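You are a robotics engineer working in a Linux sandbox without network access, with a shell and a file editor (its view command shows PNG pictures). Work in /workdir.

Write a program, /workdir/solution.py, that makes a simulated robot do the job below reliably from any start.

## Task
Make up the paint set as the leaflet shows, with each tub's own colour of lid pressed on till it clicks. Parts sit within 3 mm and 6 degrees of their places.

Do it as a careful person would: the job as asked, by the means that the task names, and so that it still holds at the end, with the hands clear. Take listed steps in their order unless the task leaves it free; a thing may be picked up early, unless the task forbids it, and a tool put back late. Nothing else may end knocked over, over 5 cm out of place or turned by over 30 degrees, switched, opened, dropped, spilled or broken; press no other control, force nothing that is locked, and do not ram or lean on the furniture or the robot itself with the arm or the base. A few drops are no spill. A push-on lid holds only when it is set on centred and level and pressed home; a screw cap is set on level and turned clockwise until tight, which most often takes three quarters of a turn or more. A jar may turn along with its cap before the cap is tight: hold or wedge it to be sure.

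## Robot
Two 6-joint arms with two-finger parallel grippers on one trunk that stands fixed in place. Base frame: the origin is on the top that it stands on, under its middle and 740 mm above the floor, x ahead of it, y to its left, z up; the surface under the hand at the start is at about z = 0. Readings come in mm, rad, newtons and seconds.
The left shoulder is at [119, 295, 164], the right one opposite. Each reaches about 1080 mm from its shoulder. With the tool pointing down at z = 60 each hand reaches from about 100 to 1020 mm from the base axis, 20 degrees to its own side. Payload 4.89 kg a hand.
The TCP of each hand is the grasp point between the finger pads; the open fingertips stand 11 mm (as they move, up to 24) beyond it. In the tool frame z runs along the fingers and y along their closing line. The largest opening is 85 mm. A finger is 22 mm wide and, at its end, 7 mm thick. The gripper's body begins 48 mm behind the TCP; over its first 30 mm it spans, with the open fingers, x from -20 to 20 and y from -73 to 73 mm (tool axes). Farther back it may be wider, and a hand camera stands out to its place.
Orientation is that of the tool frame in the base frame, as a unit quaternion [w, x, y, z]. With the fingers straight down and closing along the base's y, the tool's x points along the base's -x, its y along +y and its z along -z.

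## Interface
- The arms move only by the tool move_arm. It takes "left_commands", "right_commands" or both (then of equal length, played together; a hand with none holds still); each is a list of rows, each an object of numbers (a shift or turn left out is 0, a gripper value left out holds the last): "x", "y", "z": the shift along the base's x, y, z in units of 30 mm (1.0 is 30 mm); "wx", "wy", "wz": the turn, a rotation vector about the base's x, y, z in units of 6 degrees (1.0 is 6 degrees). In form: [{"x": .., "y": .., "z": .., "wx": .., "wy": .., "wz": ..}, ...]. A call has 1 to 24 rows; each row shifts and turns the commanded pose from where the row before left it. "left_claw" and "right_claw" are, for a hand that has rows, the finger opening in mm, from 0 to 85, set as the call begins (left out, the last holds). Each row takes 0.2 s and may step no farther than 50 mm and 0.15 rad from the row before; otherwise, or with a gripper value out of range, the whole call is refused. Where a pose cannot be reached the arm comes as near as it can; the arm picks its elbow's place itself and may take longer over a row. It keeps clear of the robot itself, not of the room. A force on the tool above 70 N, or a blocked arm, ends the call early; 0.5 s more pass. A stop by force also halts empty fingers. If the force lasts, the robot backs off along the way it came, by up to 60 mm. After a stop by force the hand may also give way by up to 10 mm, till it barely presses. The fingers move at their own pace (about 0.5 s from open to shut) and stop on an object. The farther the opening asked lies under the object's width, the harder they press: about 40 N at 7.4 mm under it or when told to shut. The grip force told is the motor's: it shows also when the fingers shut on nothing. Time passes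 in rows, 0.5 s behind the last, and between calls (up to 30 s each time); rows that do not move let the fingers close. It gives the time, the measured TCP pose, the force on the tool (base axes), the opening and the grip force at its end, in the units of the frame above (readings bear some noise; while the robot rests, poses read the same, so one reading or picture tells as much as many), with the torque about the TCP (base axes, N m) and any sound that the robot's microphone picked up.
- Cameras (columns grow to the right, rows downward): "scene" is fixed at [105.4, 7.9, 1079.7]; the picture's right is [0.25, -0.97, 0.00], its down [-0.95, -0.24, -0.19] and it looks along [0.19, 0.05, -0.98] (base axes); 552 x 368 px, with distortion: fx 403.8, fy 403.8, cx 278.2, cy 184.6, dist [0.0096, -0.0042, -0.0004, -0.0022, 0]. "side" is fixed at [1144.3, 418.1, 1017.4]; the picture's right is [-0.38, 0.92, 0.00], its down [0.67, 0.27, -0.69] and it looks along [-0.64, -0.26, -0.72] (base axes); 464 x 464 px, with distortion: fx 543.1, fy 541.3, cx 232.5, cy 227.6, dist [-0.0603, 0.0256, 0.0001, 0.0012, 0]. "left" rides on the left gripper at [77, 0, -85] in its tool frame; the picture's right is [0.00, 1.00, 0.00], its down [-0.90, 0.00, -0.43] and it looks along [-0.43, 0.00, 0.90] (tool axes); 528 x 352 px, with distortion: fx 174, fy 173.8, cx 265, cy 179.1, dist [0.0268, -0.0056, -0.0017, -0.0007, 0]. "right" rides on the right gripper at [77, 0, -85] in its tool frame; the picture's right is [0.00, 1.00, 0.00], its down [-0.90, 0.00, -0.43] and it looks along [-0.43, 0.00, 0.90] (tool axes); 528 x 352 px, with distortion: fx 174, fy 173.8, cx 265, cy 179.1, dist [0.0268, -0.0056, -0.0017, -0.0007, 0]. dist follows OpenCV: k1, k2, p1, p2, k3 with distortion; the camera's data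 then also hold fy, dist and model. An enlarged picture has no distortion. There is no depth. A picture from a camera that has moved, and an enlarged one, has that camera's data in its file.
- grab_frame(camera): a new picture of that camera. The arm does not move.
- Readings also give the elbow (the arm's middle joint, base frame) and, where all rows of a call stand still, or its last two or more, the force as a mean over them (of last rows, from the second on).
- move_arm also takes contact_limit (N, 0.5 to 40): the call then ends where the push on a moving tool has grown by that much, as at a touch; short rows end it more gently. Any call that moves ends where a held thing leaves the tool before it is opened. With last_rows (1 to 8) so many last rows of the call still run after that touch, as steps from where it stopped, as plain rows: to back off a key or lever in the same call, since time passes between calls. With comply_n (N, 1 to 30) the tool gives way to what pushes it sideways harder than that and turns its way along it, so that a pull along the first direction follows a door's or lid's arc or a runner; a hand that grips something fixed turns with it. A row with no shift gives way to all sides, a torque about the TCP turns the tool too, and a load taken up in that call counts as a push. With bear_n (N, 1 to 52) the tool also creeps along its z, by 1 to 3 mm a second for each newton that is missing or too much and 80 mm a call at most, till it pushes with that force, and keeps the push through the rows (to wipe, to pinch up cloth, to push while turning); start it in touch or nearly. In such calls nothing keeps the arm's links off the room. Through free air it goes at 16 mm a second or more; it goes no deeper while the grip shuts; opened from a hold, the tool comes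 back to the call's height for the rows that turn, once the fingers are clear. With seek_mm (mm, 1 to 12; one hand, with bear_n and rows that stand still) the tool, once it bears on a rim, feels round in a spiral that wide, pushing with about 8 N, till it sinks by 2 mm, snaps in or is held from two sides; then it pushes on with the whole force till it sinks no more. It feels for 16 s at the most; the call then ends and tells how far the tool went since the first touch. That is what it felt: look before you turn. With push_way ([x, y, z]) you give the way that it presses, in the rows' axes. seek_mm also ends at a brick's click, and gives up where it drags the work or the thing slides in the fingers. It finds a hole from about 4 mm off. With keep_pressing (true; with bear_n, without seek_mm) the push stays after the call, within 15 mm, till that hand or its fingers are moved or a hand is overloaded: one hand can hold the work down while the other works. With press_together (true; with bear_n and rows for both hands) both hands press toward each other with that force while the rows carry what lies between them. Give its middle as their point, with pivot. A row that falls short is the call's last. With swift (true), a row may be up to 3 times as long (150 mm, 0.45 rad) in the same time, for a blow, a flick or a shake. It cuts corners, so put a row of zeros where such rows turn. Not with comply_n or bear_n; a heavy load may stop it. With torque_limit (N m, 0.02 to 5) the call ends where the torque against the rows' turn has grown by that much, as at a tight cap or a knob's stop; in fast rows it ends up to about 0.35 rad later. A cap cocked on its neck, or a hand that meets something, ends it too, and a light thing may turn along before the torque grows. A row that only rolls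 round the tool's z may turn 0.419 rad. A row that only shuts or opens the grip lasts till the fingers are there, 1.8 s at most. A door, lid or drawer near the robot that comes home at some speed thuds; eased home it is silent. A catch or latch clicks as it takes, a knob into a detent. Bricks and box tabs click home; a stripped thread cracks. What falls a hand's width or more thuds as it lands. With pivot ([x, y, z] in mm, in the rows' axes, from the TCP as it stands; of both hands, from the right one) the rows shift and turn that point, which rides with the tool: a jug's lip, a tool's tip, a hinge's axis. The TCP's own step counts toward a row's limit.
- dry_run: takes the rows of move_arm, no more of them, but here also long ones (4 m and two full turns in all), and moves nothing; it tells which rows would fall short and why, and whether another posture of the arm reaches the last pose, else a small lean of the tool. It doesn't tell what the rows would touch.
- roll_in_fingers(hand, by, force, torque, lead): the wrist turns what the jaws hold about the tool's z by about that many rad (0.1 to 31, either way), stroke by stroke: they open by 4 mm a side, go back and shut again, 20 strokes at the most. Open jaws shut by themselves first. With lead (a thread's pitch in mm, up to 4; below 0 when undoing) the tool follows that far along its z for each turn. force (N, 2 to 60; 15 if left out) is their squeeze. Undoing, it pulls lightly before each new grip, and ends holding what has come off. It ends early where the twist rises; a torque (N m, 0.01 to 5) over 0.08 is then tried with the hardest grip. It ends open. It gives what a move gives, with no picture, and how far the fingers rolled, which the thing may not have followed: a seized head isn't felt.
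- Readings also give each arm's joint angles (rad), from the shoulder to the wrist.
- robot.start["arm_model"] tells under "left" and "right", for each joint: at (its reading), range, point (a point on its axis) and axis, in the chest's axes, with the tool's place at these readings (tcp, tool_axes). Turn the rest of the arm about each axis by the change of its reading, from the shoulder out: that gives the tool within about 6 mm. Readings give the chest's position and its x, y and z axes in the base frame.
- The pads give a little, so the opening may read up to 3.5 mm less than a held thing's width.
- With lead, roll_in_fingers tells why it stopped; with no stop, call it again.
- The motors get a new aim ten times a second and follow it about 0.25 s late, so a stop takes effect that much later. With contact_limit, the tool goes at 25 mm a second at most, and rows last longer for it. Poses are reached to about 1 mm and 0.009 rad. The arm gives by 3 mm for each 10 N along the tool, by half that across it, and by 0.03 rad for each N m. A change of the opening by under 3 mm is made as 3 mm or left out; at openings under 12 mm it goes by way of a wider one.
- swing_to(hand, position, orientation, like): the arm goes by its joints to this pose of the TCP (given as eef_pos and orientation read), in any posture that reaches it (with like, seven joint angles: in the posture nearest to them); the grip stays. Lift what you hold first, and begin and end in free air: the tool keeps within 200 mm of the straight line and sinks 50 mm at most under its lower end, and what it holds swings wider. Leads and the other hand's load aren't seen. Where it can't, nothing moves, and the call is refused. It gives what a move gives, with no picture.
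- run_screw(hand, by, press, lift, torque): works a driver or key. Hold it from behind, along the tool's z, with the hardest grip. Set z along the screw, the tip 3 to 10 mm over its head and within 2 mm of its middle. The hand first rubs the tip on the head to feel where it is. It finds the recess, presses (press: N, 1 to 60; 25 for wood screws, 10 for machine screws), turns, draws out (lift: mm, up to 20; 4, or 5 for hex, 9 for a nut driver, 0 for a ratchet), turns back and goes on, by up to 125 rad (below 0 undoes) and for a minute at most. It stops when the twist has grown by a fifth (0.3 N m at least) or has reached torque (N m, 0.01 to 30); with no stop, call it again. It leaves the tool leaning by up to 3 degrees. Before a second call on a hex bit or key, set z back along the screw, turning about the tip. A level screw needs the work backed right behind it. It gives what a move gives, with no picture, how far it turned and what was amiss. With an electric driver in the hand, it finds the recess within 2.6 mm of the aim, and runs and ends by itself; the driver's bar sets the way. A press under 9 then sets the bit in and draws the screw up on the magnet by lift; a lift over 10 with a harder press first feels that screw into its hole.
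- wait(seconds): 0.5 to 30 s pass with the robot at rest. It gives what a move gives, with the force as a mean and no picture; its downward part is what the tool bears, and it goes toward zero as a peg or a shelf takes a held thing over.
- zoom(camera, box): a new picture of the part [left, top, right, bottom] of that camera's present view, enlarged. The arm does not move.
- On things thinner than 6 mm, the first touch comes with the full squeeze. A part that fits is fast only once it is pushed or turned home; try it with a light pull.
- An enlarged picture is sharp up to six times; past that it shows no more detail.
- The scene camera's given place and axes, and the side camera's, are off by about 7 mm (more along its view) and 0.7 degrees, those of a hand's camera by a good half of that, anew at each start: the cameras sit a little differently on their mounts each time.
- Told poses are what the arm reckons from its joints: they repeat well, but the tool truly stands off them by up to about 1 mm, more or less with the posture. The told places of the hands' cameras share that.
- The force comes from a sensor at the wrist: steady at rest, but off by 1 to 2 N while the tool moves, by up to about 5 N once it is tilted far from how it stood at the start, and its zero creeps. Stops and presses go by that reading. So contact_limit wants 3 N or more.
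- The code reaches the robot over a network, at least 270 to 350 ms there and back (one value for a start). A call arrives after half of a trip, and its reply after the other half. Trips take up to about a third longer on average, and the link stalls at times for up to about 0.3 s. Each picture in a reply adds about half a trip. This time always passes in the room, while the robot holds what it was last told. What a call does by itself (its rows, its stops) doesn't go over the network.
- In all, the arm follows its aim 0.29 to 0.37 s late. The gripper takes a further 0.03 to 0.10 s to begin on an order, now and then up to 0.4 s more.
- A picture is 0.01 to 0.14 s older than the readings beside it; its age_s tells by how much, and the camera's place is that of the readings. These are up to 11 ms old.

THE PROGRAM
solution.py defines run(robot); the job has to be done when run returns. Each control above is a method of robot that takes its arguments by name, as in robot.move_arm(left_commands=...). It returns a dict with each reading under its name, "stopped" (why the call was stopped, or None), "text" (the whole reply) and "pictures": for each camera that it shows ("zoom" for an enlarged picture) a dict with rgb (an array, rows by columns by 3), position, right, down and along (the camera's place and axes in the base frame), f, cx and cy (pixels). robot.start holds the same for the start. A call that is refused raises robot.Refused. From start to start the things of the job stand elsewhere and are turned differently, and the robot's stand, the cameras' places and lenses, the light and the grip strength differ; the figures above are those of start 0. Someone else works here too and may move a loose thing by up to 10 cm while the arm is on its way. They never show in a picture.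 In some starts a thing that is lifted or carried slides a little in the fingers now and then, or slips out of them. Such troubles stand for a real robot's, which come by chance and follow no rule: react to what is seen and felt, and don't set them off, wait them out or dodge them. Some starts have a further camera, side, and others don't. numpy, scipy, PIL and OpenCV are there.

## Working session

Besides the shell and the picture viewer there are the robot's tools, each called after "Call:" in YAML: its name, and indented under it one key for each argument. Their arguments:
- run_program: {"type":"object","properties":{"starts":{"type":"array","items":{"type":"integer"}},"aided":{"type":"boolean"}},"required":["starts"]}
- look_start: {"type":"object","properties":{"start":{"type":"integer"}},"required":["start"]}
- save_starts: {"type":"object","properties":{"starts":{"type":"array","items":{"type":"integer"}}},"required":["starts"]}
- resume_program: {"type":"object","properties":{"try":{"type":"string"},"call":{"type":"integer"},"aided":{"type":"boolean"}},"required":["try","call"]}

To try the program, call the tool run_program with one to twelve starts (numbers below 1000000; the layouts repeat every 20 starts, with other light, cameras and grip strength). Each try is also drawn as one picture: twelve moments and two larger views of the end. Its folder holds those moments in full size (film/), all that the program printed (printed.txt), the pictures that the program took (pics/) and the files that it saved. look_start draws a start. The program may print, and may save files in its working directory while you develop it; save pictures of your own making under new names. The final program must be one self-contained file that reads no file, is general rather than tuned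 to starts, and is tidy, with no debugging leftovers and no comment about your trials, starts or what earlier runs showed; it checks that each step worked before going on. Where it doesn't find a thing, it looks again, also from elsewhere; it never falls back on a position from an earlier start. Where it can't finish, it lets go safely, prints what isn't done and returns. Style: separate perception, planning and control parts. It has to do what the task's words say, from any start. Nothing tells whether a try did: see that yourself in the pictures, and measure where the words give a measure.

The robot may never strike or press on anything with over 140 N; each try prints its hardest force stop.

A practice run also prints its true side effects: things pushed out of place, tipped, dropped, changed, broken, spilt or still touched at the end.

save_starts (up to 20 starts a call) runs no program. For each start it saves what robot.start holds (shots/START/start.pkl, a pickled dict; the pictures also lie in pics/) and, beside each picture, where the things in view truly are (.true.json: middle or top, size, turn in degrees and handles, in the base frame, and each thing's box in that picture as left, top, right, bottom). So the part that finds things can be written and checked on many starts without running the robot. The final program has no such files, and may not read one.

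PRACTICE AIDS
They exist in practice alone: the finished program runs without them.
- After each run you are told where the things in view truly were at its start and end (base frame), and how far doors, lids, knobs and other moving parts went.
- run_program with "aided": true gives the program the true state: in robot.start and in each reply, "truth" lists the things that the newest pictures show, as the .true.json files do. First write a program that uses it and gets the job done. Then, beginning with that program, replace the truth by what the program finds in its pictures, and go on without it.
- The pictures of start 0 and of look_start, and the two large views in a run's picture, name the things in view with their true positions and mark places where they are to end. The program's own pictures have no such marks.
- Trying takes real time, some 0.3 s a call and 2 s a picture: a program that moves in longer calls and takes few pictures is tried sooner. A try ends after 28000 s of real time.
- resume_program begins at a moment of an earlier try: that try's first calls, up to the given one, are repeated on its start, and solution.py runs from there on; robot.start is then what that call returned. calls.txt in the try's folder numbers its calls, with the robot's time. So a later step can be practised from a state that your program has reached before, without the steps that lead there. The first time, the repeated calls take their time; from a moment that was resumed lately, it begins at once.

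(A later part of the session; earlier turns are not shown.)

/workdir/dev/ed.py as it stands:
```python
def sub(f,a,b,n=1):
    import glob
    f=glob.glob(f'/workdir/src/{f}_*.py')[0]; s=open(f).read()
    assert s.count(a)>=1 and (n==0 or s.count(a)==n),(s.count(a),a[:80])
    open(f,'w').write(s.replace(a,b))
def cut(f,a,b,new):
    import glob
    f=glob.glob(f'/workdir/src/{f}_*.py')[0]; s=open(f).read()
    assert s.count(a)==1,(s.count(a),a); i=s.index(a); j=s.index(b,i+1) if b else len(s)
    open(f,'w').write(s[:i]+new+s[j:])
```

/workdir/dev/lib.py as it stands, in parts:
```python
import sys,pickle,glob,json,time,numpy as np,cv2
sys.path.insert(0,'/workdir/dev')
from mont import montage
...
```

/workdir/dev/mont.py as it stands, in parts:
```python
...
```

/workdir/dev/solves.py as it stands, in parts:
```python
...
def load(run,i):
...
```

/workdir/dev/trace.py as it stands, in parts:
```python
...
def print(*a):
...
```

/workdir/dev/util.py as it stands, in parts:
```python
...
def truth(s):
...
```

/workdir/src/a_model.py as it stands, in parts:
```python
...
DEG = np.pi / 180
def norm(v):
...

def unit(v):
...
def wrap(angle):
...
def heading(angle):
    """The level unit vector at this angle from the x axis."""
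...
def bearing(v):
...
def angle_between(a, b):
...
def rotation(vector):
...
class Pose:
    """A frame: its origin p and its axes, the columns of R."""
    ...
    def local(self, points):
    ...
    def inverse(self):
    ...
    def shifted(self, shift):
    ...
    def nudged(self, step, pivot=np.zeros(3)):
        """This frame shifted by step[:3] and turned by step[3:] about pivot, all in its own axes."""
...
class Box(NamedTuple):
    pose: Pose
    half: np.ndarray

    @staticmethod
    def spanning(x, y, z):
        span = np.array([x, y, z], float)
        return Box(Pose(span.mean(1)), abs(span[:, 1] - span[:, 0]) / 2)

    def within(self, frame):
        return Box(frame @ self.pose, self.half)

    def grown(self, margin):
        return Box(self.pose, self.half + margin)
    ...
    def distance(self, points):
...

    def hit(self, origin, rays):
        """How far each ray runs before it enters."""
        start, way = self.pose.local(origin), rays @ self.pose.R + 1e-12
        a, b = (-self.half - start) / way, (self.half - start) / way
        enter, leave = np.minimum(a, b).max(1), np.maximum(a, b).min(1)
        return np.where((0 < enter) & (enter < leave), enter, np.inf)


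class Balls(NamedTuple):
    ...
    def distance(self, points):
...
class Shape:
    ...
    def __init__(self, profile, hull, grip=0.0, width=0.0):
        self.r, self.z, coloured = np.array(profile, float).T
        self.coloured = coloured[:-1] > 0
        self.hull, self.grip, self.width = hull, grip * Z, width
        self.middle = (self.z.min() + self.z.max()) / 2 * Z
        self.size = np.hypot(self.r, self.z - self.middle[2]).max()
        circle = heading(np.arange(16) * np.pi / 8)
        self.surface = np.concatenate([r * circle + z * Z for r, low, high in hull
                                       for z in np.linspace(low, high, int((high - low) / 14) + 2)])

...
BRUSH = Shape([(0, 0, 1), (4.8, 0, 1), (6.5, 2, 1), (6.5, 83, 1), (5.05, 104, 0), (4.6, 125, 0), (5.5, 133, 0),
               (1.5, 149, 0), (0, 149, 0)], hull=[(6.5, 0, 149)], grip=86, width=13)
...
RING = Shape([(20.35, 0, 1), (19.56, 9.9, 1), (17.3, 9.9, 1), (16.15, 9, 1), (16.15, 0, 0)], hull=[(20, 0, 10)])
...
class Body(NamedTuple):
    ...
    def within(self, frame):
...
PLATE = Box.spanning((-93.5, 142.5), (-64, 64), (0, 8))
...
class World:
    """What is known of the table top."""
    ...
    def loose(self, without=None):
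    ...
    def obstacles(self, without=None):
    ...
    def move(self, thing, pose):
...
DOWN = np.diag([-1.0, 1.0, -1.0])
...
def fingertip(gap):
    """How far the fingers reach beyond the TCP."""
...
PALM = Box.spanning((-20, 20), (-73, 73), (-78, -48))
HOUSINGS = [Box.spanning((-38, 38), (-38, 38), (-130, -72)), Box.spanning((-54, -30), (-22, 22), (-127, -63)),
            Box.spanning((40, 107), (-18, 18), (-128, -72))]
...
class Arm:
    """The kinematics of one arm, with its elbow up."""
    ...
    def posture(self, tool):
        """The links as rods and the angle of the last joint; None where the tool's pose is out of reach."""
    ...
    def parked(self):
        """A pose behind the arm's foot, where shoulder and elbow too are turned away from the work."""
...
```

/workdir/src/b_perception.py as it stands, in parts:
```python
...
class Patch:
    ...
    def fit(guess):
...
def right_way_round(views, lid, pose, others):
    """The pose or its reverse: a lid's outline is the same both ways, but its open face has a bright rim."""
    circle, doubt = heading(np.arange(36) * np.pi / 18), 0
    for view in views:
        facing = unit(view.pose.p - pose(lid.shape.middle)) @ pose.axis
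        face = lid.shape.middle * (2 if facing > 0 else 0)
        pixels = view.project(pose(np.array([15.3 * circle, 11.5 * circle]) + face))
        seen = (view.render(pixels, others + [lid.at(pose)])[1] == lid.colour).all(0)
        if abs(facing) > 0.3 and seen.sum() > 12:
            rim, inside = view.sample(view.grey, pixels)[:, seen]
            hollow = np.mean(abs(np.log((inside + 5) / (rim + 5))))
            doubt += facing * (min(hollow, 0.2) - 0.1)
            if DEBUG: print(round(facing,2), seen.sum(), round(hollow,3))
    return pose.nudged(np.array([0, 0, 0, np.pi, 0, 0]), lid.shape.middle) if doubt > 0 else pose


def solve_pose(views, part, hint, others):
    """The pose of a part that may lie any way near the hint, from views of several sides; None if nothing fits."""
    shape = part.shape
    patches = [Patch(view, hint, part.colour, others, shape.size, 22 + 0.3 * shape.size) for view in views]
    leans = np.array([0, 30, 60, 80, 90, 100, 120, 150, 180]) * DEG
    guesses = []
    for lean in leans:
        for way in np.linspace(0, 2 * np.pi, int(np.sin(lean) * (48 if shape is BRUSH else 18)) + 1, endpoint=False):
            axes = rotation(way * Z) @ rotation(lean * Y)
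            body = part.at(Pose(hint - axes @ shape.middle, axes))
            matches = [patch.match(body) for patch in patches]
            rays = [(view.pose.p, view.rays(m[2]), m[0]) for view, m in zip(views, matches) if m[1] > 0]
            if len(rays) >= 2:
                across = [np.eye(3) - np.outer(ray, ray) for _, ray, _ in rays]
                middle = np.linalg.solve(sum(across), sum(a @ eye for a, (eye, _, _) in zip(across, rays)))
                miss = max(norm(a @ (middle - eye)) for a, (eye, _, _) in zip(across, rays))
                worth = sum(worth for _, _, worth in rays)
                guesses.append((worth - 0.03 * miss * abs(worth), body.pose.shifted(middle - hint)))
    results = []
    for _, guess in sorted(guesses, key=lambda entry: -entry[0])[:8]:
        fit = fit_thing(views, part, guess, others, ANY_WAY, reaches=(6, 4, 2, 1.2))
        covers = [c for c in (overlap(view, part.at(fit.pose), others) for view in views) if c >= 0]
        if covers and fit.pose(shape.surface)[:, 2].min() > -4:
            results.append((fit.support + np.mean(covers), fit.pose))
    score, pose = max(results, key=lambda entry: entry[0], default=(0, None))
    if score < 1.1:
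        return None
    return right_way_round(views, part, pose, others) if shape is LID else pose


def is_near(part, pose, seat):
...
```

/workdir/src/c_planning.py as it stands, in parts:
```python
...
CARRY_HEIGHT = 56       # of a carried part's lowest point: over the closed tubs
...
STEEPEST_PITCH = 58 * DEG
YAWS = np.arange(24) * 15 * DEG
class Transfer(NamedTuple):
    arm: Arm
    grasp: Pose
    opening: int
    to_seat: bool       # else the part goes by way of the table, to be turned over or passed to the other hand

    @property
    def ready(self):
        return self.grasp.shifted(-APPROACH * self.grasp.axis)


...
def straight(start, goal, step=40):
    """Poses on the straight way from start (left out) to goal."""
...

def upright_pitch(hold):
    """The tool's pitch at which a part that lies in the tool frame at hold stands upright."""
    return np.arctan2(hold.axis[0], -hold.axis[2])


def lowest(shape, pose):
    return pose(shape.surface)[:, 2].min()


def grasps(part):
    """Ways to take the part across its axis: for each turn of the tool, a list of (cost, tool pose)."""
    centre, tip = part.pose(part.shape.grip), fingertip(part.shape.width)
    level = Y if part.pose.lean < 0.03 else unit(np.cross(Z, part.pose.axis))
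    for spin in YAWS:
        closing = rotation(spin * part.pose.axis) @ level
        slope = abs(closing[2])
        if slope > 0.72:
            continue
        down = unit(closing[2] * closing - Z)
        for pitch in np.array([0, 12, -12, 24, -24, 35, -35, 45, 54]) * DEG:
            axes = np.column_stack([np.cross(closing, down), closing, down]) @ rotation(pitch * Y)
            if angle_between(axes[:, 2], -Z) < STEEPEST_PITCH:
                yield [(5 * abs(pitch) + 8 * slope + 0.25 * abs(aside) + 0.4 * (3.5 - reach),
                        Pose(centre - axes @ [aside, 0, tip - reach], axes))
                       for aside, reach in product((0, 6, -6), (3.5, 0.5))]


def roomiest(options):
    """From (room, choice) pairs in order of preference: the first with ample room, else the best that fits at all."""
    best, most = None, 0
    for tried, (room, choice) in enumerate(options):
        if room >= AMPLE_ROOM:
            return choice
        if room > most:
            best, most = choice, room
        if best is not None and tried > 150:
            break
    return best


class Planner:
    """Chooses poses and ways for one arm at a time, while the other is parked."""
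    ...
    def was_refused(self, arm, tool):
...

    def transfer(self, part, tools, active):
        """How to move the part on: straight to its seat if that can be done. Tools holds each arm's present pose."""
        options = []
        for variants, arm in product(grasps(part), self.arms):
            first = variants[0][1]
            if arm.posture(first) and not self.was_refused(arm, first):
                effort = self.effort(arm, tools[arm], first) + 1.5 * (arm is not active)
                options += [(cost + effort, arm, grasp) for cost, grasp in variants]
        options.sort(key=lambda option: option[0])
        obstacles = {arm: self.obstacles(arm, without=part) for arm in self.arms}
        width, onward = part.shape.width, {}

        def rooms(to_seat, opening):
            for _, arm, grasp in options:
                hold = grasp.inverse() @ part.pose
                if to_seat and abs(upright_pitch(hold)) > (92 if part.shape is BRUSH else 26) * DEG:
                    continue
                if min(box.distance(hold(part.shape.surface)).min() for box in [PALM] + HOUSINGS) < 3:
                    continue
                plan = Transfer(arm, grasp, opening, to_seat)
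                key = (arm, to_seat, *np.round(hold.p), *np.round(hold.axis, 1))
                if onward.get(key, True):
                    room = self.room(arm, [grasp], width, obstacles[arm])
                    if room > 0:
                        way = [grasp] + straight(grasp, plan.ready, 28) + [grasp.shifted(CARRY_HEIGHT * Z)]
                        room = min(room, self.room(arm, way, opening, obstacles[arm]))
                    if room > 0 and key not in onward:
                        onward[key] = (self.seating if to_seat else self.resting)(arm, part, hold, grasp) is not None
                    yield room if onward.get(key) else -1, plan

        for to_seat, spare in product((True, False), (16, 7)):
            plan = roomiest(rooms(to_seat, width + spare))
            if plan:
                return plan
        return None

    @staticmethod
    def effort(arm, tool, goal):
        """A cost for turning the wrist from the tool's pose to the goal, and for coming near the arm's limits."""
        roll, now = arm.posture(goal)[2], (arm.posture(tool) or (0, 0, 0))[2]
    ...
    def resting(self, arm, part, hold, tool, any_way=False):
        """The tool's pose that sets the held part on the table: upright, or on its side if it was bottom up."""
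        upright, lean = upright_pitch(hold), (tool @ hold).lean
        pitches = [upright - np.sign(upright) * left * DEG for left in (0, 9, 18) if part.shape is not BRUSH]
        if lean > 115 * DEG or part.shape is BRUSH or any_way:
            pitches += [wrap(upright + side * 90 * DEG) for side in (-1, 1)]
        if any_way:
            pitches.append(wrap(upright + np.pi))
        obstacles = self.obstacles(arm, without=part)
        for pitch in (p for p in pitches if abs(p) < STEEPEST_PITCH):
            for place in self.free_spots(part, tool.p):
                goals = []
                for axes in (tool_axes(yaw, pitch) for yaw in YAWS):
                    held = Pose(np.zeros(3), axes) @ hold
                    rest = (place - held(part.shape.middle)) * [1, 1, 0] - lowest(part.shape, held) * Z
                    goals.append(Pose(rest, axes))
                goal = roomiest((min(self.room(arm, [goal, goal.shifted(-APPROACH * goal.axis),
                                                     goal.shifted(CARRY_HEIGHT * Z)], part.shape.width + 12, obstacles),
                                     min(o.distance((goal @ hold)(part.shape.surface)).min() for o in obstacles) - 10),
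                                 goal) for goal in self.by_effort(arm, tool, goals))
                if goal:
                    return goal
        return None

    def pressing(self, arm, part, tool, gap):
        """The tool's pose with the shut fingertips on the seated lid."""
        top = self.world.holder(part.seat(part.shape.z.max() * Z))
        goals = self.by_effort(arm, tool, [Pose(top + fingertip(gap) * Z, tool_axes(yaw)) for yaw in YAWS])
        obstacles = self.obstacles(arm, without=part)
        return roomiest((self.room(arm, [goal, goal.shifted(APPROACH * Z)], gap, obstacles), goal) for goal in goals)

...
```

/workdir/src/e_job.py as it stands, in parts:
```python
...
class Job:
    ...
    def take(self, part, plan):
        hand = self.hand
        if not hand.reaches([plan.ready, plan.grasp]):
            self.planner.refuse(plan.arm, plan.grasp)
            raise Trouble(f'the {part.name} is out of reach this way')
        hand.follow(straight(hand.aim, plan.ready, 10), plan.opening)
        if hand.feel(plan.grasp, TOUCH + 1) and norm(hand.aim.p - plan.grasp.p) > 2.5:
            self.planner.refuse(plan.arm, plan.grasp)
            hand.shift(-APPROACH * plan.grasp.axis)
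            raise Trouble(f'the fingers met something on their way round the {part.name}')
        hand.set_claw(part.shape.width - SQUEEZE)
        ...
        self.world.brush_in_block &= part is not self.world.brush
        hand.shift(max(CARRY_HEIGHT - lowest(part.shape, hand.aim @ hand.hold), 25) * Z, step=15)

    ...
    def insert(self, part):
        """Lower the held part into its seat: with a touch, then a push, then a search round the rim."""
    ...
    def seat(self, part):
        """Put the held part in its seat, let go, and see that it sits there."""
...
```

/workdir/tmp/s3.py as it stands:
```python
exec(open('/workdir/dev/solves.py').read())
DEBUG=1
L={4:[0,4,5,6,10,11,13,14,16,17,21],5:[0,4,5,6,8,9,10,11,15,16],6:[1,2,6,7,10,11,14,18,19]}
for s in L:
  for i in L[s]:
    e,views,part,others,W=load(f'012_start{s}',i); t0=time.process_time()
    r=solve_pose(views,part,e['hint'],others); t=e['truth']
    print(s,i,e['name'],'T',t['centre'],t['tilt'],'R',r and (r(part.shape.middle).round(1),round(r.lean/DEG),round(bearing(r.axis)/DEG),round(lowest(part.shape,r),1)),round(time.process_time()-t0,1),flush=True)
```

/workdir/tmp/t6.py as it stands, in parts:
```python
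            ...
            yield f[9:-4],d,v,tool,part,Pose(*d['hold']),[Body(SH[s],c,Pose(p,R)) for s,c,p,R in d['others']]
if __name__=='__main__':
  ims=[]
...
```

```bash
cd /workdir; awk '/\[62[0-9]\]/{f=1} f' runs/012_start4/trace.txt | cut -c1-190 | head -30; echo; awk '/\[9[0-9][0-9]\]/{f=1} f' runs/012_start6/trace.txt | cut -c1-170 | head -60
```

```text
  [624] t1156.1 examine: brush hint [346.  83.  16.] -> [287.0, 86.7, 14.4] lean94 yaw170 TRUE [360.0, 82.0, 10.0] tilt94 z[-4.0, 24.0]
  [631] t1177.1 measure: brush [287.3, 86.9, 16.9] lean95 yaw171 sup0.99/147 TRUE [360.0, 82.0, 10.0] tilt94 z[-4.0, 24.0]
    [634] t1183.2 lim 5 [371.6, 86.8, 32.2] F [1.0, -0.2, -0.2] gap 29.1 
    [636] t1186.5 lim None [371.4, 86.9, 56.0] F [1.5, 0.4, -0.8] gap 3.5 the held thing left the tool
## Trouble: the brush slipped out of the fingers.
  [649] t1203.3 examine: brush hint [350.  82.  16.] -> [286.8, 85.2, 15.0] lean94 yaw178 TRUE [360.0, 81.0, 10.0] tilt94 z[-4.0, 24.0]
  [656] t1224.1 measure: brush [287.0, 85.6, 17.0] lean95 yaw178 sup0.99/147 TRUE [360.0, 81.0, 10.0] tilt94 z[-4.0, 24.0]
    [659] t1230.6 lim 5 [371.9, 86.6, 33.1] F [1.8, 0.4, -0.1] gap 29.1 
## Trouble: the fingers did not close on the brush.
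  [666] t1240.8 measure: brush [292.5, 91.6, 20.3] lean93 yaw179 sup0.97/145 TRUE [360.0, 86.0, 10.0] tilt94 z[-4.0, 24.0]
    [669] t1247.6 lim 5 [376.7, 86.5, 39.7] F [0.2, 0.4, -0.2] gap 28.8 
## Trouble: the fingers did not close on the brush.
  [676] t1256.7 measure: brush [292.3, 90.7, 20.5] lean93 yaw179 sup0.97/147 TRUE [360.0, 86.0, 10.0] tilt94 z[-4.0, 24.0]
    [679] t1263.0 lim 5 [377.1, 85.2, 40.4] F [0.1, 1.3, -0.7] gap 28.8 
## Trouble: the fingers did not close on the brush.
  [690] t1280.3 is_seated: green tub True off [-0.1 -0.3 -0.3] lean 0.0 sup0.84/174 TRUE [211.0, 154.0, 23.0] tilt0 z[8.0, 38.0]
  [690] t1280.3 is_seated: orange lid True off [-0.8  0.8  0.9] lean 0.0 sup0.74/61 TRUE [266.0, 90.0, 37.0] tilt0 z[31.0, 43.0]
  [690] t1280.3 is_seated: purple lid True off [-0.1 -0.1 -0.5] lean 0.0 sup0.84/55 TRUE [200.0, 38.0, 37.0] tilt0 z[31.0, 43.0]
## Not done: yellow tub, red tub, blue tub, yellow lid, red lid, blue lid, green lid, brush.
END t1297.3 calls 694 cpu 221

  [916] t1735.0 survey: stand [588.5, 105.5, 0.0] lean0 yaw1
## Trouble: the blue lid was not found.
  [952] t1803.1 survey: stand [588.5, 105.5, 0.0] lean0 yaw1
## Trouble: the blue lid was not found.
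  [978] t1848.0 measure: brush [525.5, -123.8, 8.0] lean0 yaw0 sup1.00/46 TRUE [526.0, -124.0, 83.0] tilt0 z[8.0, 157.0]
    [981] t1853.8 lim 5 [525.4, -124.0, 114.9] F [-0.2, -0.5, -0.4] gap 29.6 
  [983] t1857.4 take: brush left seat hold [  0.4   0.  107.1] pitch -0.1 gap 12.8
   DROP brush over holder 4
## Trouble: the brush slipped out of the fingers.
  [1000] t1880.0 examine: brush hint [371. 151.  16.] -> [324.8, 165.1, 6.9] lean90 yaw-148 TRUE [526.0, -124.0, 83.0] tilt0 z[8.0, 157.0]
  [1012] t1918.6 measure: brush [324.9, 164.5, 7.8] lean91 yaw-174 sup0.92/149 TRUE [526.0, -124.0, 83.0] tilt0 z[8.0, 157.0]
    [1015] t1924.3 lim 5 [409.5, 150.2, 28.1] F [0.5, -1.3, 2.3] gap 28.8 
  [1017] t1927.9 take: brush right seat hold [-85.9   0.   20.4] pitch 90.9 gap 12.8
  [1021] t1935.5 measure_hold: [-86.    0.2  20.2] pitch 91.0 sup1.00/37 TRUE [526.0, -124.0, 83.0] tilt0 z[8.0, 157.0]
  [1033] t1959.2 measure_hold: [-86.1   0.1  19.9] pitch 91.2 sup1.00/36 TRUE [526.0, -124.0, 83.0] tilt0 z[8.0, 157.0]
  [1045] t1983.2 measure_hold: [-86.2   0.   19.7] pitch 91.3 sup1.00/34 TRUE [526.0, -124.0, 83.0] tilt0 z[8.0, 157.0]
  [1057] t2007.2 measure_hold: [-86.2  -0.   19.7] pitch 91.3 sup1.00/35 TRUE [526.0, -124.0, 83.0] tilt0 z[8.0, 157.0]
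  [1069] t2031.5 measure_hold: [-86.3  -0.   19.6] pitch 91.3 sup1.00/35 TRUE [526.0, -124.0, 83.0] tilt0 z[8.0, 157.0]
  [1081] t2055.4 measure_hold: [-86.4  -0.   19.4] pitch 91.4 sup1.00/35 TRUE [526.0, -124.0, 83.0] tilt0 z[8.0, 157.0]
  [1093] t2079.3 measure_hold: [-86.4  -0.   19.3] pitch 91.5 sup1.00/35 TRUE [526.0, -124.0, 83.0] tilt0 z[8.0, 157.0]
  [1105] t2103.4 measure_hold: [-86.5  -0.1  19.5] pitch 91.4 sup1.00/36 TRUE [526.0, -124.0, 83.0] tilt0 z[8.0, 157.0]
  [1117] t2127.5 measure_hold: [-86.6  -0.1  19.5] pitch 91.4 sup1.00/35 TRUE [526.0, -124.0, 83.0] tilt0 z[8.0, 157.0]
  [1129] t2151.6 measure_hold: [-86.7  -0.   19.4] pitch 91.4 sup1.00/35 TRUE [526.0, -124.0, 83.0] tilt0 z[8.0, 157.0]
  [1141] t2175.5 measure_hold: [-86.6  -0.1  19.4] pitch 91.4 sup1.00/36 TRUE [526.0, -124.0, 83.0] tilt0 z[8.0, 157.0]
  [1148] t2188.8 measure_hold: [-86.6  -0.1  19.3] pitch 91.4 sup1.00/36 TRUE [526.0, -124.0, 83.0] tilt0 z[8.0, 157.0]
## Trouble: the brush could not be brought over its seat.
    [1160] t2212.8 lim 4 [310.7, 87.3, 28.1] F [0.3, -0.8, 1.3] gap 12.8 touch
  [1162] t2216.2 set_down: done
  [1175] t2231.5 examine: brush hint [282.  93.  16.] -> [226.2, 107.3, 7.1] lean90 yaw-127 TRUE [526.0, -124.0, 83.0] tilt0 z[8.0, 157.0]
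  [1182] t2248.0 measure: brush [226.3, 107.1, 8.0] lean91 yaw-164 sup1.00/149 TRUE [526.0, -124.0, 83.0] tilt0 z[8.0, 157.0]
    [1185] t2253.8 lim 5 [310.1, 85.1, 27.9] F [0.4, -0.3, 1.3] gap 28.8 
  [1187] t2257.5 take: brush right seat hold [-86.5  -0.   19.9] pitch 91.0 gap 12.8
  [1191] t2264.8 measure_hold: [-86.1  -0.2  19.6] pitch 91.2 sup1.00/35 TRUE [526.0, -124.0, 83.0] tilt0 z[8.0, 157.0]
  [1203] t2288.8 measure_hold: [-86.1  -0.3  19.7] pitch 91.1 sup1.00/36 TRUE [526.0, -124.0, 83.0] tilt0 z[8.0, 157.0]
  [1215] t2312.5 measure_hold: [-86.2  -0.2  19.7] pitch 91.1 sup1.00/36 TRUE [526.0, -124.0, 83.0] tilt0 z[8.0, 157.0]
  [1222] t2325.9 measure_hold: [-86.2  -0.2  19.5] pitch 91.2 sup1.00/36 TRUE [526.0, -124.0, 83.0] tilt0 z[8.0, 157.0]
  [1234] t2349.7 measure_hold: [-86.3  -0.2  19.3] pitch 91.4 sup1.00/36 TRUE [526.0, -124.0, 83.0] tilt0 z[8.0, 157.0]
  [1241] t2363.0 measure_hold: [-86.3  -0.2  19.1] pitch 91.4 sup1.00/35 TRUE [526.0, -124.0, 83.0] tilt0 z[8.0, 157.0]
  [1248] t2376.0 measure_hold: [-86.3  -0.1  19.1] pitch 91.5 sup1.00/35 TRUE [526.0, -124.0, 83.0] tilt0 z[8.0, 157.0]
  [1255] t2388.9 measure_hold: [-86.3  -0.1  19.1] pitch 91.5 sup1.00/35 TRUE [526.0, -124.0, 83.0] tilt0 z[8.0, 157.0]
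  [1262] t2401.8 measure_hold: [-86.2  -0.1  19.2] pitch 91.4 sup1.00/35 TRUE [526.0, -124.0, 83.0] tilt0 z[8.0, 157.0]
  [1269] t2415.1 measure_hold: [-86.2  -0.1  19.1] pitch 91.5 sup1.00/35 TRUE [526.0, -124.0, 83.0] tilt0 z[8.0, 157.0]
  [1281] t2438.7 measure_hold: [-86.3  -0.1  19.1] pitch 91.5 sup1.00/35 TRUE [526.0, -124.0, 83.0] tilt0 z[8.0, 157.0]
  [1293] t2462.5 measure_hold: [-86.4  -0.1  19.1] pitch 91.4 sup1.00/35 TRUE [526.0, -124.0, 83.0] tilt0 z[8.0, 157.0]
## Trouble: the brush could not be brought over its seat.
    [1305] t2486.8 lim 4 [311.3, 87.4, 28.1] F [-0.3, -0.9, 2.2] gap 12.8 touch
  [1307] t2490.2 set_down: done
  [1320] t2505.3 examine: brush hint [283.  95.  16.] -> [227.5, 109.7, 6.7] lean90 yaw-122 TRUE [526.0, -124.0, 83.0] tilt0 z[8.0, 157.0]
  [1327] t2522.0 measure: brush [227.6, 109.4, 7.6] lean91 yaw-166 sup1.00/149 TRUE [526.0, -124.0, 83.0] tilt0 z[8.0, 157.0]
    [1330] t2527.8 lim 5 [310.3, 87.2, 27.3] F [0.3, -1.4, 1.1] gap 29.2 
  [1332] t2531.4 take: brush right seat hold [-85.5  -0.   19.4] pitch 91.3 gap 12.8
  [1336] t2538.7 measure_hold: [-85.9  -0.5  19.4] pitch 91.3 sup1.00/36 TRUE [526.0, -124.0, 83.0] tilt0 z[8.0, 157.0]
  [1348] t2562.9 measure_hold: [-86.1  -0.4  19.1] pitch 91.5 sup1.00/36 TRUE [526.0, -124.0, 83.0] tilt0 z[8.0, 157.0]
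  [1355] t2576.5 measure_hold: [-86.1  -0.4  18.8] pitch 91.6 sup1.00/36 TRUE [526.0, -124.0, 83.0] tilt0 z[8.0, 157.0]
  [1362] t2589.7 measure_hold: [-86.1  -0.3  18.6] pitch 91.8 sup1.00/35 TRUE [526.0, -124.0, 83.0] tilt0 z[8.0, 157.0]
  [1369] t2603.0 measure_hold: [-86.1  -0.2  18.2] pitch 92.1 sup1.00/34 TRUE [526.0, -124.0, 83.0] tilt0 z[8.0, 157.0]
  [1376] t2616.0 measure_hold: [-86.1  -0.2  17.9] pitch 92.2 sup1.00/34 TRUE [526.0, -124.0, 83.0] tilt0 z[8.0, 157.0]
  [1383] t2629.0 measure_hold: [-86.1  -0.2  17.7] pitch 92.4 sup1.00/34 TRUE [526.0, -124.0, 83.0] tilt0 z[8.0, 157.0]
  [1390] t2642.1 measure_hold: [-86.1  -0.2  17.7] pitch 92.3 sup1.00/33 TRUE [526.0, -124.0, 83.0] tilt0 z[8.0, 157.0]
  [1397] t2654.9 measure_hold: [-86.1  -0.1  17.7] pitch 92.3 sup1.00/33 TRUE [526.0, -124.0, 83.0] tilt0 z[8.0, 157.0]
```

```bash
cd /workdir; sed -i 's/^DEBUG=1/import builtins; builtins.DEBUG=1/; s/^L=.*/L={4:[16,17,21],5:[4,5,6,8,9,10,11,15,16],6:[1,2,6,7,10,11,14,18,19]}/' tmp/s3.py; python3 tmp/s3.py | sed 's/np.float64//g'; cat tmp/t4.py
```

```text
0.94 36 0.022
0.94 36 0.016
0.67 36 0.013
4 16 orange lid T [222.0, 79.0, 20.0] 24 R (array([222.6,  78.5,  20. ]), 23, -46, (7.9)) 4.6
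-0.89 36 0.02
-0.88 36 0.014
-0.89 36 0.014
4 17 green lid T [94.0, 131.0, 6.0] 0 R (array([ 94.1, 130.8,   4.7]), 0, -176, (-1.3)) 4.1
4 21 brush T [360.0, 82.0, 10.0] 94 R (array([361.2,  82. ,   9.2]), 94, -4, (-2.5)) 9.9
5 4 purple tub T [450.0, 401.0, 16.0] 90 R (array([449.5, 401.2,  15.7]), 91, 160, (0.0)) 6.6
5 5 green tub T [352.0, -11.0, 16.0] 90 R (array([351.2, -10.9,  15.1]), 91, 35, (-0.5)) 5.8
5 6 green tub T [352.0, -11.0, 16.0] 90 R (array([351.2, -10.8,  15.7]), 90, 35, (0.0)) 5.9
0.69 36 0.013
0.91 36 0.015
0.87 36 0.011
5 8 yellow lid T [130.0, -37.0, 11.0] 18 R (array([129.1, -37.7,  11.1]), 18, -79, (0.2)) 3.8
0.89 36 0.015
0.89 36 0.013
0.89 36 0.017
5 9 orange lid T [325.0, -107.0, 6.0] 0 R (array([ 324. , -107.2,    6. ]), 1, -105, (-0.2)) 3.9
-0.47 23 0.115
0.52 36 0.379
5 10 red lid T [242.0, 82.0, 25.0] 90 R (array([241.9,  81.3,  25.1]), 90, 112, (8.1)) 4.4
-0.89 36 0.688
-0.89 36 0.627
-0.88 36 0.797
5 11 blue lid T [283.0, -131.0, 6.0] 180 R (array([ 282.2, -131.3,    6. ]), 179, 65, (-0.2)) 4.0
0.71 36 0.018
0.77 36 0.024
0.99 36 0.017
5 15 green lid T [327.0, -233.0, 14.0] 34 R (array([ 326.7, -232.9,   14.2]), 33, 38, (-0.1)) 4.2
5 16 brush T [427.0, -44.0, 75.0] 0 R None 9.2
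6 1 orange tub T [239.0, -78.0, 27.0] 119 R (array([238.9, -78. ,  26.9]), 120, 0, (6.2)) 6.2
6 2 orange tub T [361.0, 90.0, 15.0] 90 R (array([360.8,  89.7,  15.1]), 90, 15, (-0.4)) 5.8
6 6 green tub T [317.0, 182.0, 15.0] 180 R (array([315.8, 182.1,  15. ]), 180, 15, (-0.1)) 5.9
6 7 green tub T [317.0, 182.0, 15.0] 180 R (array([315.8, 182. ,  15. ]), 179, 62, (-0.2)) 5.7
0.89 36 0.672
0.9 36 0.719
0.9 36 0.519
6 10 yellow lid T [398.0, -223.0, 6.0] 180 R (array([ 397.4, -222.5,    7. ]), 179, -53, (0.6)) 4.0
0.91 36 0.547
0.88 36 0.596
0.91 36 0.644
6 11 yellow lid T [151.0, 89.0, 6.0] 180 R (array([150.3,  90. ,   7.4]), 178, 172, (0.9)) 4.4
-0.88 36 0.79
-0.9 36 0.829
-0.91 36 0.66
6 14 purple lid T [352.0, -359.0, 6.0] 0 R (array([ 351.8, -224.9,    6.1]), 178, 21, (-0.4)) 4.3
6 18 brush T [526.0, -124.0, 83.0] 0 R (array([398.1, 151.7,   6.5]), 90, -10, (-0.3)) 8.6
6 19 brush T [526.0, -124.0, 83.0] 0 R (array([298.3,  88.6,   6.8]), 90, -15, (-0.0)) 9.6
import sys; sys.path.insert(0,'dev')
from lib import *
# kinematics against logged joints
L=pickle.load(open('runs/004_start0/log.pkl','rb'))+pickle.load(open('runs/006_start0/log.pkl','rb'))
A={'left':Arm('left',(60,420)),'right':Arm('right',(60,-420))}
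print([ (round(A[l['hand']].posture(Pose(l['pos'],l['R']))[2],2),round(l['q'][6],2)) if A[l['hand']].posture(Pose(l['pos'],l['R'])) else ('none',l['q'][6]) for l in L[::3] if l['hand'] in A])
print(CAMERA.R.T)
for s in range(10):
    S=start(s); T={}
    for k in (s,s+20,s+40): T.update(truth(k))
    w=World(); t=time.time()
    pic=S['pictures']['scene']; sol=[A[h].solid(Pose(S[h+'_eef_pos'],Rq(S[h+'_orientation']))) for h in A]
    st=locate_stand(View(pic,told(pic),[])); lf=T['leaflet']; yaw=(lf['yaw']+90)*DEG
    print(s,'stand',st and (st.p-(np.array(lf['centre'])*[1,1,0]-96*heading(yaw)),round(np.degrees(bearing(st.R[:,0])-yaw),1)),round(time.time()-t,1))
    # planning on the truth
    w.stand=Pose(np.array(lf['centre'])*[1,1,0]-96*heading(yaw),rotation(yaw*Z)); h=T['paint holder']; R=rotation(h['yaw']*DEG*Z); w.holder=Pose(np.array(h['centre'])*[1,1,0]-R@[24.5,0,0],R)
    for p in w.parts[:-1]:
        n=p.name.replace(' tub',' paint tub').replace(' lid',' tub lid'); p.pose=Pose(np.array(T[n]['centre'])*[1,1,0]) if n in T else None
    w.move(w.block,Pose(np.array(T['brush block']['centre'])*[1,1,0]))
    P=Planner(w,list(A.values())); tools={a:a.parked() for a in A.values()}; act=None; out=[]; t=time.time()
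    for p in w.parts:
        if p.pose is None: out.append('??'); continue
        pl=P.transfer(p,tools,act)
        if pl is None: out.append('NONE'); continue
        if act not in (None,pl.arm):
            if next(P.routes(act,tools[act],act.parked(),46,340),None) is None: out.append('nopark')
            tools[act]=act.parked()
        act=pl.arm; hold=pl.grasp.inverse()@p.pose; r1=next(P.routes(act,tools[act],pl.ready,pl.opening,TRAVEL_HEIGHT),None)
        p.pose=None; g=P.seating(act,p,hold,pl.grasp) if pl.to_seat else P.resting(act,p,hold,pl.grasp)
        a=pl.grasp.shifted((CARRY_HEIGHT-lowest(p.shape,pl.grasp@hold))*Z); b=g.shifted((CARRY_HEIGHT-(p.seat.p[2] if pl.to_seat else 0))*Z)
        r2=next(P.routes(act,a,b,p.shape.width,b.p[2],28,hold(p.shape.surface)),None)
        out.append(f"{act.side[0]}{'' if pl.to_seat else '!'}p{np.degrees(upright_pitch(hold)):.0f}:{r1 and len(r1)}/{r2 and len(r2)}z{r2 and round(max(q.p[2] for q in r2)-b.p[2])}")
        tools[act]=g.shifted(70*Z); p.placed=True
    print('   ',*out,round(time.time()-t,1))
```

```bash
cd /workdir; cat > tmp/e.py <<'EOF'
import sys; sys.path.insert(0,'/workdir/dev')
from ed import *
sub('b',"""            doubt += facing * (min(hollow, 0.2) - 0.1)
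            if DEBUG: print(round(facing,2), seen.sum(), round(hollow,3))
""","""            doubt += facing * (min(hollow, 0.36) - 0.18)
""")
sub('b',"""    if score < 1.1:
        return None
""","""    if score < 1.1:
        return None
    if shape is not BRUSH and shape.lowest(pose) < 2.5:
        pose = pose.shifted(-shape.lowest(pose) * Z)
""")
sub('b',"fit.pose(shape.surface)[:, 2].min() > -4","shape.lowest(fit.pose) > -4")
sub('a','''    def hit(self, origin, rays):
        """How far each ray runs before it meets the surface''','''    def lowest(self, pose):
        return pose(self.surface)[:, 2].min()

    def hit(self, origin, rays):
        """How far each ray runs before it meets the surface''')
sub('a',"""        self.middle = (self.z.min() + self.z.max()) / 2 * Z
""","""        self.height = self.z.max()
        self.middle = self.height / 2 * Z
""")
sub('c','''def lowest(shape, pose):
    return pose(shape.surface)[:, 2].min()


''','')
sub('c',"lowest(part.shape, held)","part.shape.lowest(held)")
sub('c',"part.shape.z.max() * Z","part.shape.height * Z")
sub('e',"lowest(part.shape, hand.aim @ hand.hold)","part.shape.lowest(hand.aim @ hand.hold)",2)
EOF
python3 tmp/e.py; grep -n "lowest" src/*.py
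cat > dev/settle.py <<'EOF'
"""plausible resting poses for offline planner tests"""
exec(open('/workdir/dev/lib.py').read())
from scipy.optimize import minimize
A={'left':Arm('left',(60,420)),'right':Arm('right',(60,-420))}
def world_of(s):
    T={}
    for k in (s,s+20,s+40): T.update(truth(k))
    w=World(); lf=T['leaflet']; yaw=(lf['yaw']+90)*DEG
    w.stand=Pose(np.array(lf['centre'])*[1,1,0]-96*heading(yaw),rotation(yaw*Z)); h=T['paint holder']; R=rotation(h['yaw']*DEG*Z); w.holder=Pose(np.array(h['centre'])*[1,1,0]-R@[24.5,0,0],R)
    for p in w.parts[:-1]:
        n=p.name.replace(' tub',' paint tub').replace(' lid',' tub lid'); p.pose=Pose(np.array(T[n]['centre'])*[1,1,0]) if n in T else None
    w.move(w.block,Pose(np.array(T['brush block']['centre'])*[1,1,0])); return w
def sdf(o,pts):
    if isinstance(o,Body) and o.shape is RING:
        l=o.pose.local(pts); a=abs(norm(l[:,:2])-18.1)-1.9; b=abs(l[:,2]-5)-5
        return np.hypot(np.maximum(a,0),np.maximum(b,0))+np.minimum(np.maximum(a,b),0)
    return o.distance(pts)
def dense(shape):
    c=heading(np.arange(32)*np.pi/16); r,lo,hi=shape.hull[0]
    return np.concatenate([r*c+z*Z for z in np.linspace(lo,hi,int((hi-lo)/3)+2)]+[k*r*c+z*Z for k in (.3,.55,.8) for z in (lo,hi)])
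def settle(w,part,place,rng,push=np.zeros(3),R=None):
    sh=part.shape; pts=dense(sh); R=Rotation.random(random_state=rng.integers(1e9)).as_matrix() if R is None else R
    obs=[o for o in w.obstacles(without=part) if o.distance(place[None]*[1,1,0]+[0,0,15])[0]<sh.size+70]
    pose=Pose(place*[1,1,0]+(60+sh.size)*Z-R@sh.middle,R)
    gap=lambda P:np.min([P[:,2]]+[sdf(o,P) for o in obs],axis=0)
    for _ in range(200):
        g=gap(pose(pts)).min()
        if g<.2: break
        pose=pose.shifted(-g*Z)
    for it in range(14):
        def E(x):
            q=pose.nudged(x*[1,1,1,1/sh.size,1/sh.size,1/sh.size],sh.middle); m=q(sh.middle)
            return m[2]-push@m+3*(np.minimum(gap(q(pts)),0)**2).sum()+0.02*x@x
        x=minimize(E,np.zeros(6),method='L-BFGS-B',options=dict(maxiter=25,eps=1e-3)).x
        pose=pose.nudged(x*[1,1,1,1/sh.size,1/sh.size,1/sh.size],sh.middle)
        if norm(x)<0.3: break
    return pose
if __name__=='__main__':
    rng=np.random.default_rng(int(sys.argv[1])); out=[]
    for n in range(int(sys.argv[2])):
        s=int(rng.integers(10)); w=world_of(s); k=int(rng.integers(13))
        for p in w.parts[:k]: p.pose,p.placed=None,True
        part=w.parts[k]; src=part.pose.p if part.pose else w.holder.p+[100,0,0]; part.pose=None; seat=w.holder(part.seat.p); push=np.zeros(3); R=None
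        if k==12: w.brush_in_block=False
        mode=rng.choice(['path','holder','roll'],p=[.35,.4,.25] if k<6 else [.5,.5,0])
        if mode=='path': place=src+rng.random()*(seat-src)+rng.normal(0,12,3)
        elif mode=='holder': place=seat+rng.normal(0,30,3)
        else:
            o=rng.choice([b for b in [PLATE.within(w.holder)]*4+w.loose() if True]+[None])if 0 else None
            obs=[PLATE.within(w.holder)]*5+w.loose(); o=obs[rng.integers(len(obs))]; d=heading(np.array(rng.uniform(0,6.3))); place=o.pose.p*[1,1,0]
            while o.distance(place[None]+[0,0,4])[0]<18: place=place+2*d
            push=-0.12*d; R=rotation(bearing(d)*Z+rng.normal(0,.4)*Z)@rotation(np.pi/2*rng.choice([-1,1])*X)
        if R is None and (k>=6 and k<12 and rng.random()<.6): R=rotation(rng.normal(0,.3,3))
        if k==12: R=rotation(rng.uniform(0,6.3)*Z)@rotation(rng.uniform(.9,1.5)*Y)
        pose=settle(w,part,place,rng,push,R); out.append((s,k,mode,pose.p,pose.R))
    pickle.dump(out,open(f'/workdir/tmp/settle{sys.argv[1]}.pkl','wb'))
EOF
(timeout 550 python3 dev/settle.py 1 100 & timeout 550 python3 dev/settle.py 2 100; wait); ls -la tmp/settle*
```

```text
src/a_model.py:185:    def lowest(self, pose):
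src/b_perception.py:364:        if covers and shape.lowest(fit.pose) > -4:
src/b_perception.py:369:    if shape is not BRUSH and shape.lowest(pose) < 2.5:
src/b_perception.py:370:        pose = pose.shifted(-shape.lowest(pose) * Z)
src/c_planning.py:5:CARRY_HEIGHT = 56       # of a carried part's lowest point: over the closed tubs
src/c_planning.py:242:                    rest = (place - held(part.shape.middle)) * [1, 1, 0] - part.shape.lowest(held) * Z
src/e_job.py:271:        hand.shift(max(CARRY_HEIGHT - part.shape.lowest(hand.aim @ hand.hold), 25) * Z, step=15)
src/e_job.py:406:                    hand.feel(hand.aim.shifted(-(part.shape.lowest(hand.aim @ hand.hold) + 6) * Z), TOUCH)
-rw-r--r-- 1 agent agent 22469 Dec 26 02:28 tmp/settle1.pkl
-rw-r--r-- 1 agent agent 22525 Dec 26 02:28 tmp/settle2.pkl
```

```bash
cd /workdir; cat > tmp/e.py <<'EOF'
import sys; sys.path.insert(0,'/workdir/dev')
from ed import *
sub('c','''    opening: int
    to_seat: bool       # else the part goes by way of the table, to be turned over or passed to the other hand
''','''    width: float
    opening: float
    to_seat: bool       # else the part goes by way of the table, to be turned over or taken anew
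''')
cut('c','def upright_pitch','def roomiest','''def upright_pitch(hold):
    """The tool's pitch at which a part that lies in the tool frame at hold stands upright."""
    return np.arctan2(hold.axis[0], -hold.axis[2])


def held_by_ends(hold):
    return abs(hold.axis[1]) > 0.7


def squared(shape, hold):
    """The hold once the pads have centred the part between them and squared it to their faces."""
    if held_by_ends(hold):
        axes, grip = rotation(-np.sign(hold.axis[1]) * 90 * DEG * X), shape.middle
    else:
        axes, grip = rotation(-upright_pitch(hold) * Y) @ DOWN, shape.grip
    return Pose(hold(grip) * [1, 0, 1] - axes @ grip, axes)


def seatable(shape, hold):
    """Whether the tool leans little enough when it holds the part upright to put it in its seat."""
    return not held_by_ends(hold) and abs(upright_pitch(hold)) < (STEEPEST_PITCH if shape is BRUSH else 30 * DEG)


def grasps(part, by_ends):
    """Ways to take the part across its axis or by its ends: for each turn of the tool, a list of (cost, tool pose)."""
    shape, axis = part.shape, part.pose.axis
    if by_ends:
        centre, tip, closings = part.pose(shape.middle), fingertip(shape.height), [axis, -axis]
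    else:
        level = Y if part.pose.lean < 0.03 else unit(np.cross(Z, axis))
        centre, tip = part.pose(shape.grip), fingertip(shape.width)
        closings = [rotation(spin * axis) @ level for spin in YAWS]
    reaches = (3.5, 0.5, -6) if by_ends else (3.5, 0.5)
    for closing, pitch in product(closings, np.array([0, 12, -12, 24, -24, 35, -35, 45, 54]) * DEG):
        slope, down = abs(closing[2]), unit(closing[2] * closing - Z)
        axes = np.column_stack([np.cross(closing, down), closing, down]) @ rotation(pitch * Y)
        if slope < 0.72 and angle_between(axes[:, 2], -Z) < STEEPEST_PITCH:
            yield [(5 * abs(pitch) + 8 * slope + 0.25 * abs(aside) + 0.4 * (3.5 - reach),
                    Pose(centre - axes @ [aside, 0, tip - reach], axes))
                   for aside, reach in product((0, 6, -6), reaches)]


''')
cut('c','    def transfer(','    @staticmethod\n    def effort','''    def transfer(self, part, tools, active):
        """How to move the part on: straight to its seat if that can be done. Tools holds each arm's present pose."""
        shape, onward = part.shape, {}
        obstacles = {arm: self.obstacles(arm, without=part) for arm in self.arms}

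        @lru_cache
        def options(by_ends):
            found = []
            for variants, arm in product(grasps(part, by_ends), self.arms):
                first = variants[0][1]
                if arm.posture(first) and not self.was_refused(arm, first):
                    effort = self.effort(arm, tools[arm], first) + 1.5 * (arm is not active)
                    found += [(cost + effort, arm, grasp) for cost, grasp in variants]
            return sorted(found, key=lambda option: option[0])

        def rooms(by_ends, to_seat, spare):
            width = shape.height if by_ends else shape.width
            for _, arm, grasp in options(by_ends):
                plan, hold = Transfer(arm, grasp, width, width + spare, to_seat), grasp.inverse() @ part.pose
                key = (arm, to_seat, *np.round(hold.p), *np.round(hold.axis, 1))
                if not onward.get(key, True) or to_seat and not seatable(shape, hold):
                    continue
                if min(box.distance(hold(shape.surface)).min() for box in [PALM] + HOUSINGS) < 3:
                    continue
                room = self.room(arm, [grasp], width, obstacles[arm])
                if room > 0:
                    way = [grasp] + straight(grasp, plan.ready, 28) + [grasp.shifted(CARRY_HEIGHT * Z)]
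                    room = min(room, self.room(arm, way, plan.opening, obstacles[arm]))
                if room > 0 and key not in onward:
                    onward[key] = (self.seating if to_seat else self.resting)(arm, part, hold, grasp) is not None
                yield room if onward.get(key) else -1, plan

        ways = [(False, True), (False, False)] + [(True, False)] * (shape is not BRUSH)
        for way, spare in chain(product(ways, (16, 7)), product(ways, [3])):
            if plan := roomiest(rooms(*way, spare)):
                return plan
        return None

''')
sub('c','''        if any_way:
            pitches.append(wrap(upright + np.pi))
''','''        if any_way:
            pitches.append(wrap(upright + np.pi))
        if held_by_ends(hold):
            pitches = [0]
''')
EOF
python3 tmp/e.py; cat > tmp/s4.py <<'EOF'
exec(open('/workdir/dev/settle.py').read().split("if __name__")[0])
from collections import Counter
C=Counter(); only=[int(a) for a in sys.argv[2:]]
for n,(s,k,mode,p,R) in enumerate(pickle.load(open(f'/workdir/tmp/settle{sys.argv[1]}.pkl','rb'))):
    if only and n not in only: continue
    w=world_of(s)
    for q in w.parts[:k]: q.pose,q.placed=None,True
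    part=w.parts[k]; part.pose=Pose(p,R); w.brush_in_block=k<12
    P=Planner(w,list(A.values())); t=time.process_time(); pl=P.transfer(part,{a:a.parked() for a in A.values()},None); t=time.process_time()-t
    kind='tub' if k<6 else 'lid' if k<12 else 'brush'
    res='NONE' if pl is None else ('seat' if pl.to_seat else 'ends' if held_by_ends(pl.grasp.inverse()@part.pose) else 'table')+('-tight' if pl.opening-pl.width<4 else '')
    C[kind,res]+=1
    if pl is None or 'tight' in res or t>12 or only: print(n,s,part.name,mode,res,'at',w.holder.local(part.pose(part.shape.middle)).round(),part.pose(part.shape.middle).round(),'lean',round(part.pose.lean/DEG),'dir',round(bearing(w.holder.R.T@part.pose.axis)/DEG),'t',round(t,1),flush=True)
print(sorted(C.items()))
EOF
(timeout 570 python3 tmp/s4.py 1 > tmp/o1.txt & timeout 570 python3 tmp/s4.py 2 >tmp/o2.txt; wait); cat tmp/o1.txt tmp/o2.txt
```

```text
5 6 blue lid path NONE at [30. 52. 19.] [ 273. -159.   19.] lean 18 dir 139 t 14.3
6 2 orange lid path NONE at [32.  0. 14.] [360.  -8.  14.] lean 0 dir 56 t 12.5
8 6 green lid holder NONE at [-31. -16.  25.] [331. -88.  25.] lean 90 dir -121 t 6.8
21 2 green lid holder NONE at [-28.  -9.  19.] [351.  52.  19.] lean 18 dir 143 t 15.1
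25 5 blue lid holder NONE at [20. -1. 19.] [195.  62.  19.] lean 162 dir -124 t 8.5
43 8 yellow lid holder seat-tight at [86. 11. 19.] [266.  32.  19.] lean 19 dir -34 t 11.6
52 6 blue lid holder NONE at [ 20. -48.  25.] [278. -59.  25.] lean 90 dir 123 t 8.2
71 6 yellow lid path NONE at [-28.  11.  22.] [ 329. -115.   22.] lean 29 dir -92 t 14.9
90 1 orange lid holder NONE at [-29.   6.  14.] [231. 120.  14.] lean 0 dir 19 t 12.7
91 4 brush path NONE at [ 67. 124.   6.] [352.  14.   6.] lean 90 dir -161 t 6.2
92 7 green lid holder NONE at [-76.  -2.  19.] [316. 161.  19.] lean 160 dir -59 t 10.5
99 4 green lid holder NONE at [-8. -5. 25.] [232. 102.  25.] lean 90 dir 97 t 6.7
[(('brush', 'NONE'), 1), (('brush', 'seat'), 6), (('brush', 'table'), 1), (('lid', 'NONE'), 10), (('lid', 'ends'), 1), (('lid', 'seat'), 27), (('lid', 'seat-tight'), 1), (('lid', 'table'), 15), (('tub', 'ends'), 6), (('tub', 'seat'), 4), (('tub', 'table'), 28)]
2 9 green tub holder table-tight at [-34.  -6.  23.] [218. 103.  23.] lean 90 dir 125 t 7.1
6 4 yellow lid holder NONE at [90.  8. 14.] [234.   3.  14.] lean 0 dir -162 t 12.9
11 7 blue lid holder table at [ 5. -3. 26.] [318.  80.  26.] lean 64 dir 85 t 13.3
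18 7 orange lid holder NONE at [34.  7. 19.] [329.  51.  19.] lean 161 dir 43 t 8.8
32 8 brush holder NONE at [127.  53.  15.] [304. -12.  15.] lean 86 dir 177 t 7.7
44 3 purple lid holder NONE at [ 28. -54.  14.] [192.  96.  14.] lean 180 dir 150 t 9.8
47 3 purple lid holder NONE at [ 32. -56.  14.] [192.  92.  14.] lean 180 dir 62 t 9.3
51 8 green lid path NONE at [21.  9. 25.] [268.  97.  25.] lean 90 dir -41 t 5.9
67 0 purple tub holder table-tight at [37. -3. 23.] [370. 196.  23.] lean 90 dir 47 t 6.2
75 5 blue lid holder NONE at [ 35. -15.  25.] [214.  55.  25.] lean 90 dir 128 t 6.3
88 6 yellow lid path NONE at [27. 51. 19.] [ 276. -158.   19.] lean 19 dir 35 t 11.8
92 9 brush holder NONE at [136.  18.  15.] [236. -67.  15.] lean 83 dir -153 t 6.6
98 5 blue lid holder NONE at [-12.  -6.  26.] [167.  47.  26.] lean 64 dir 114 t 10.7
[(('brush', 'NONE'), 2), (('brush', 'seat'), 6), (('lid', 'NONE'), 8), (('lid', 'seat'), 20), (('lid', 'table'), 20), (('tub', 'ends'), 3), (('tub', 'seat'), 8), (('tub', 'table'), 31), (('tub', 'table-tight'), 2)]
```

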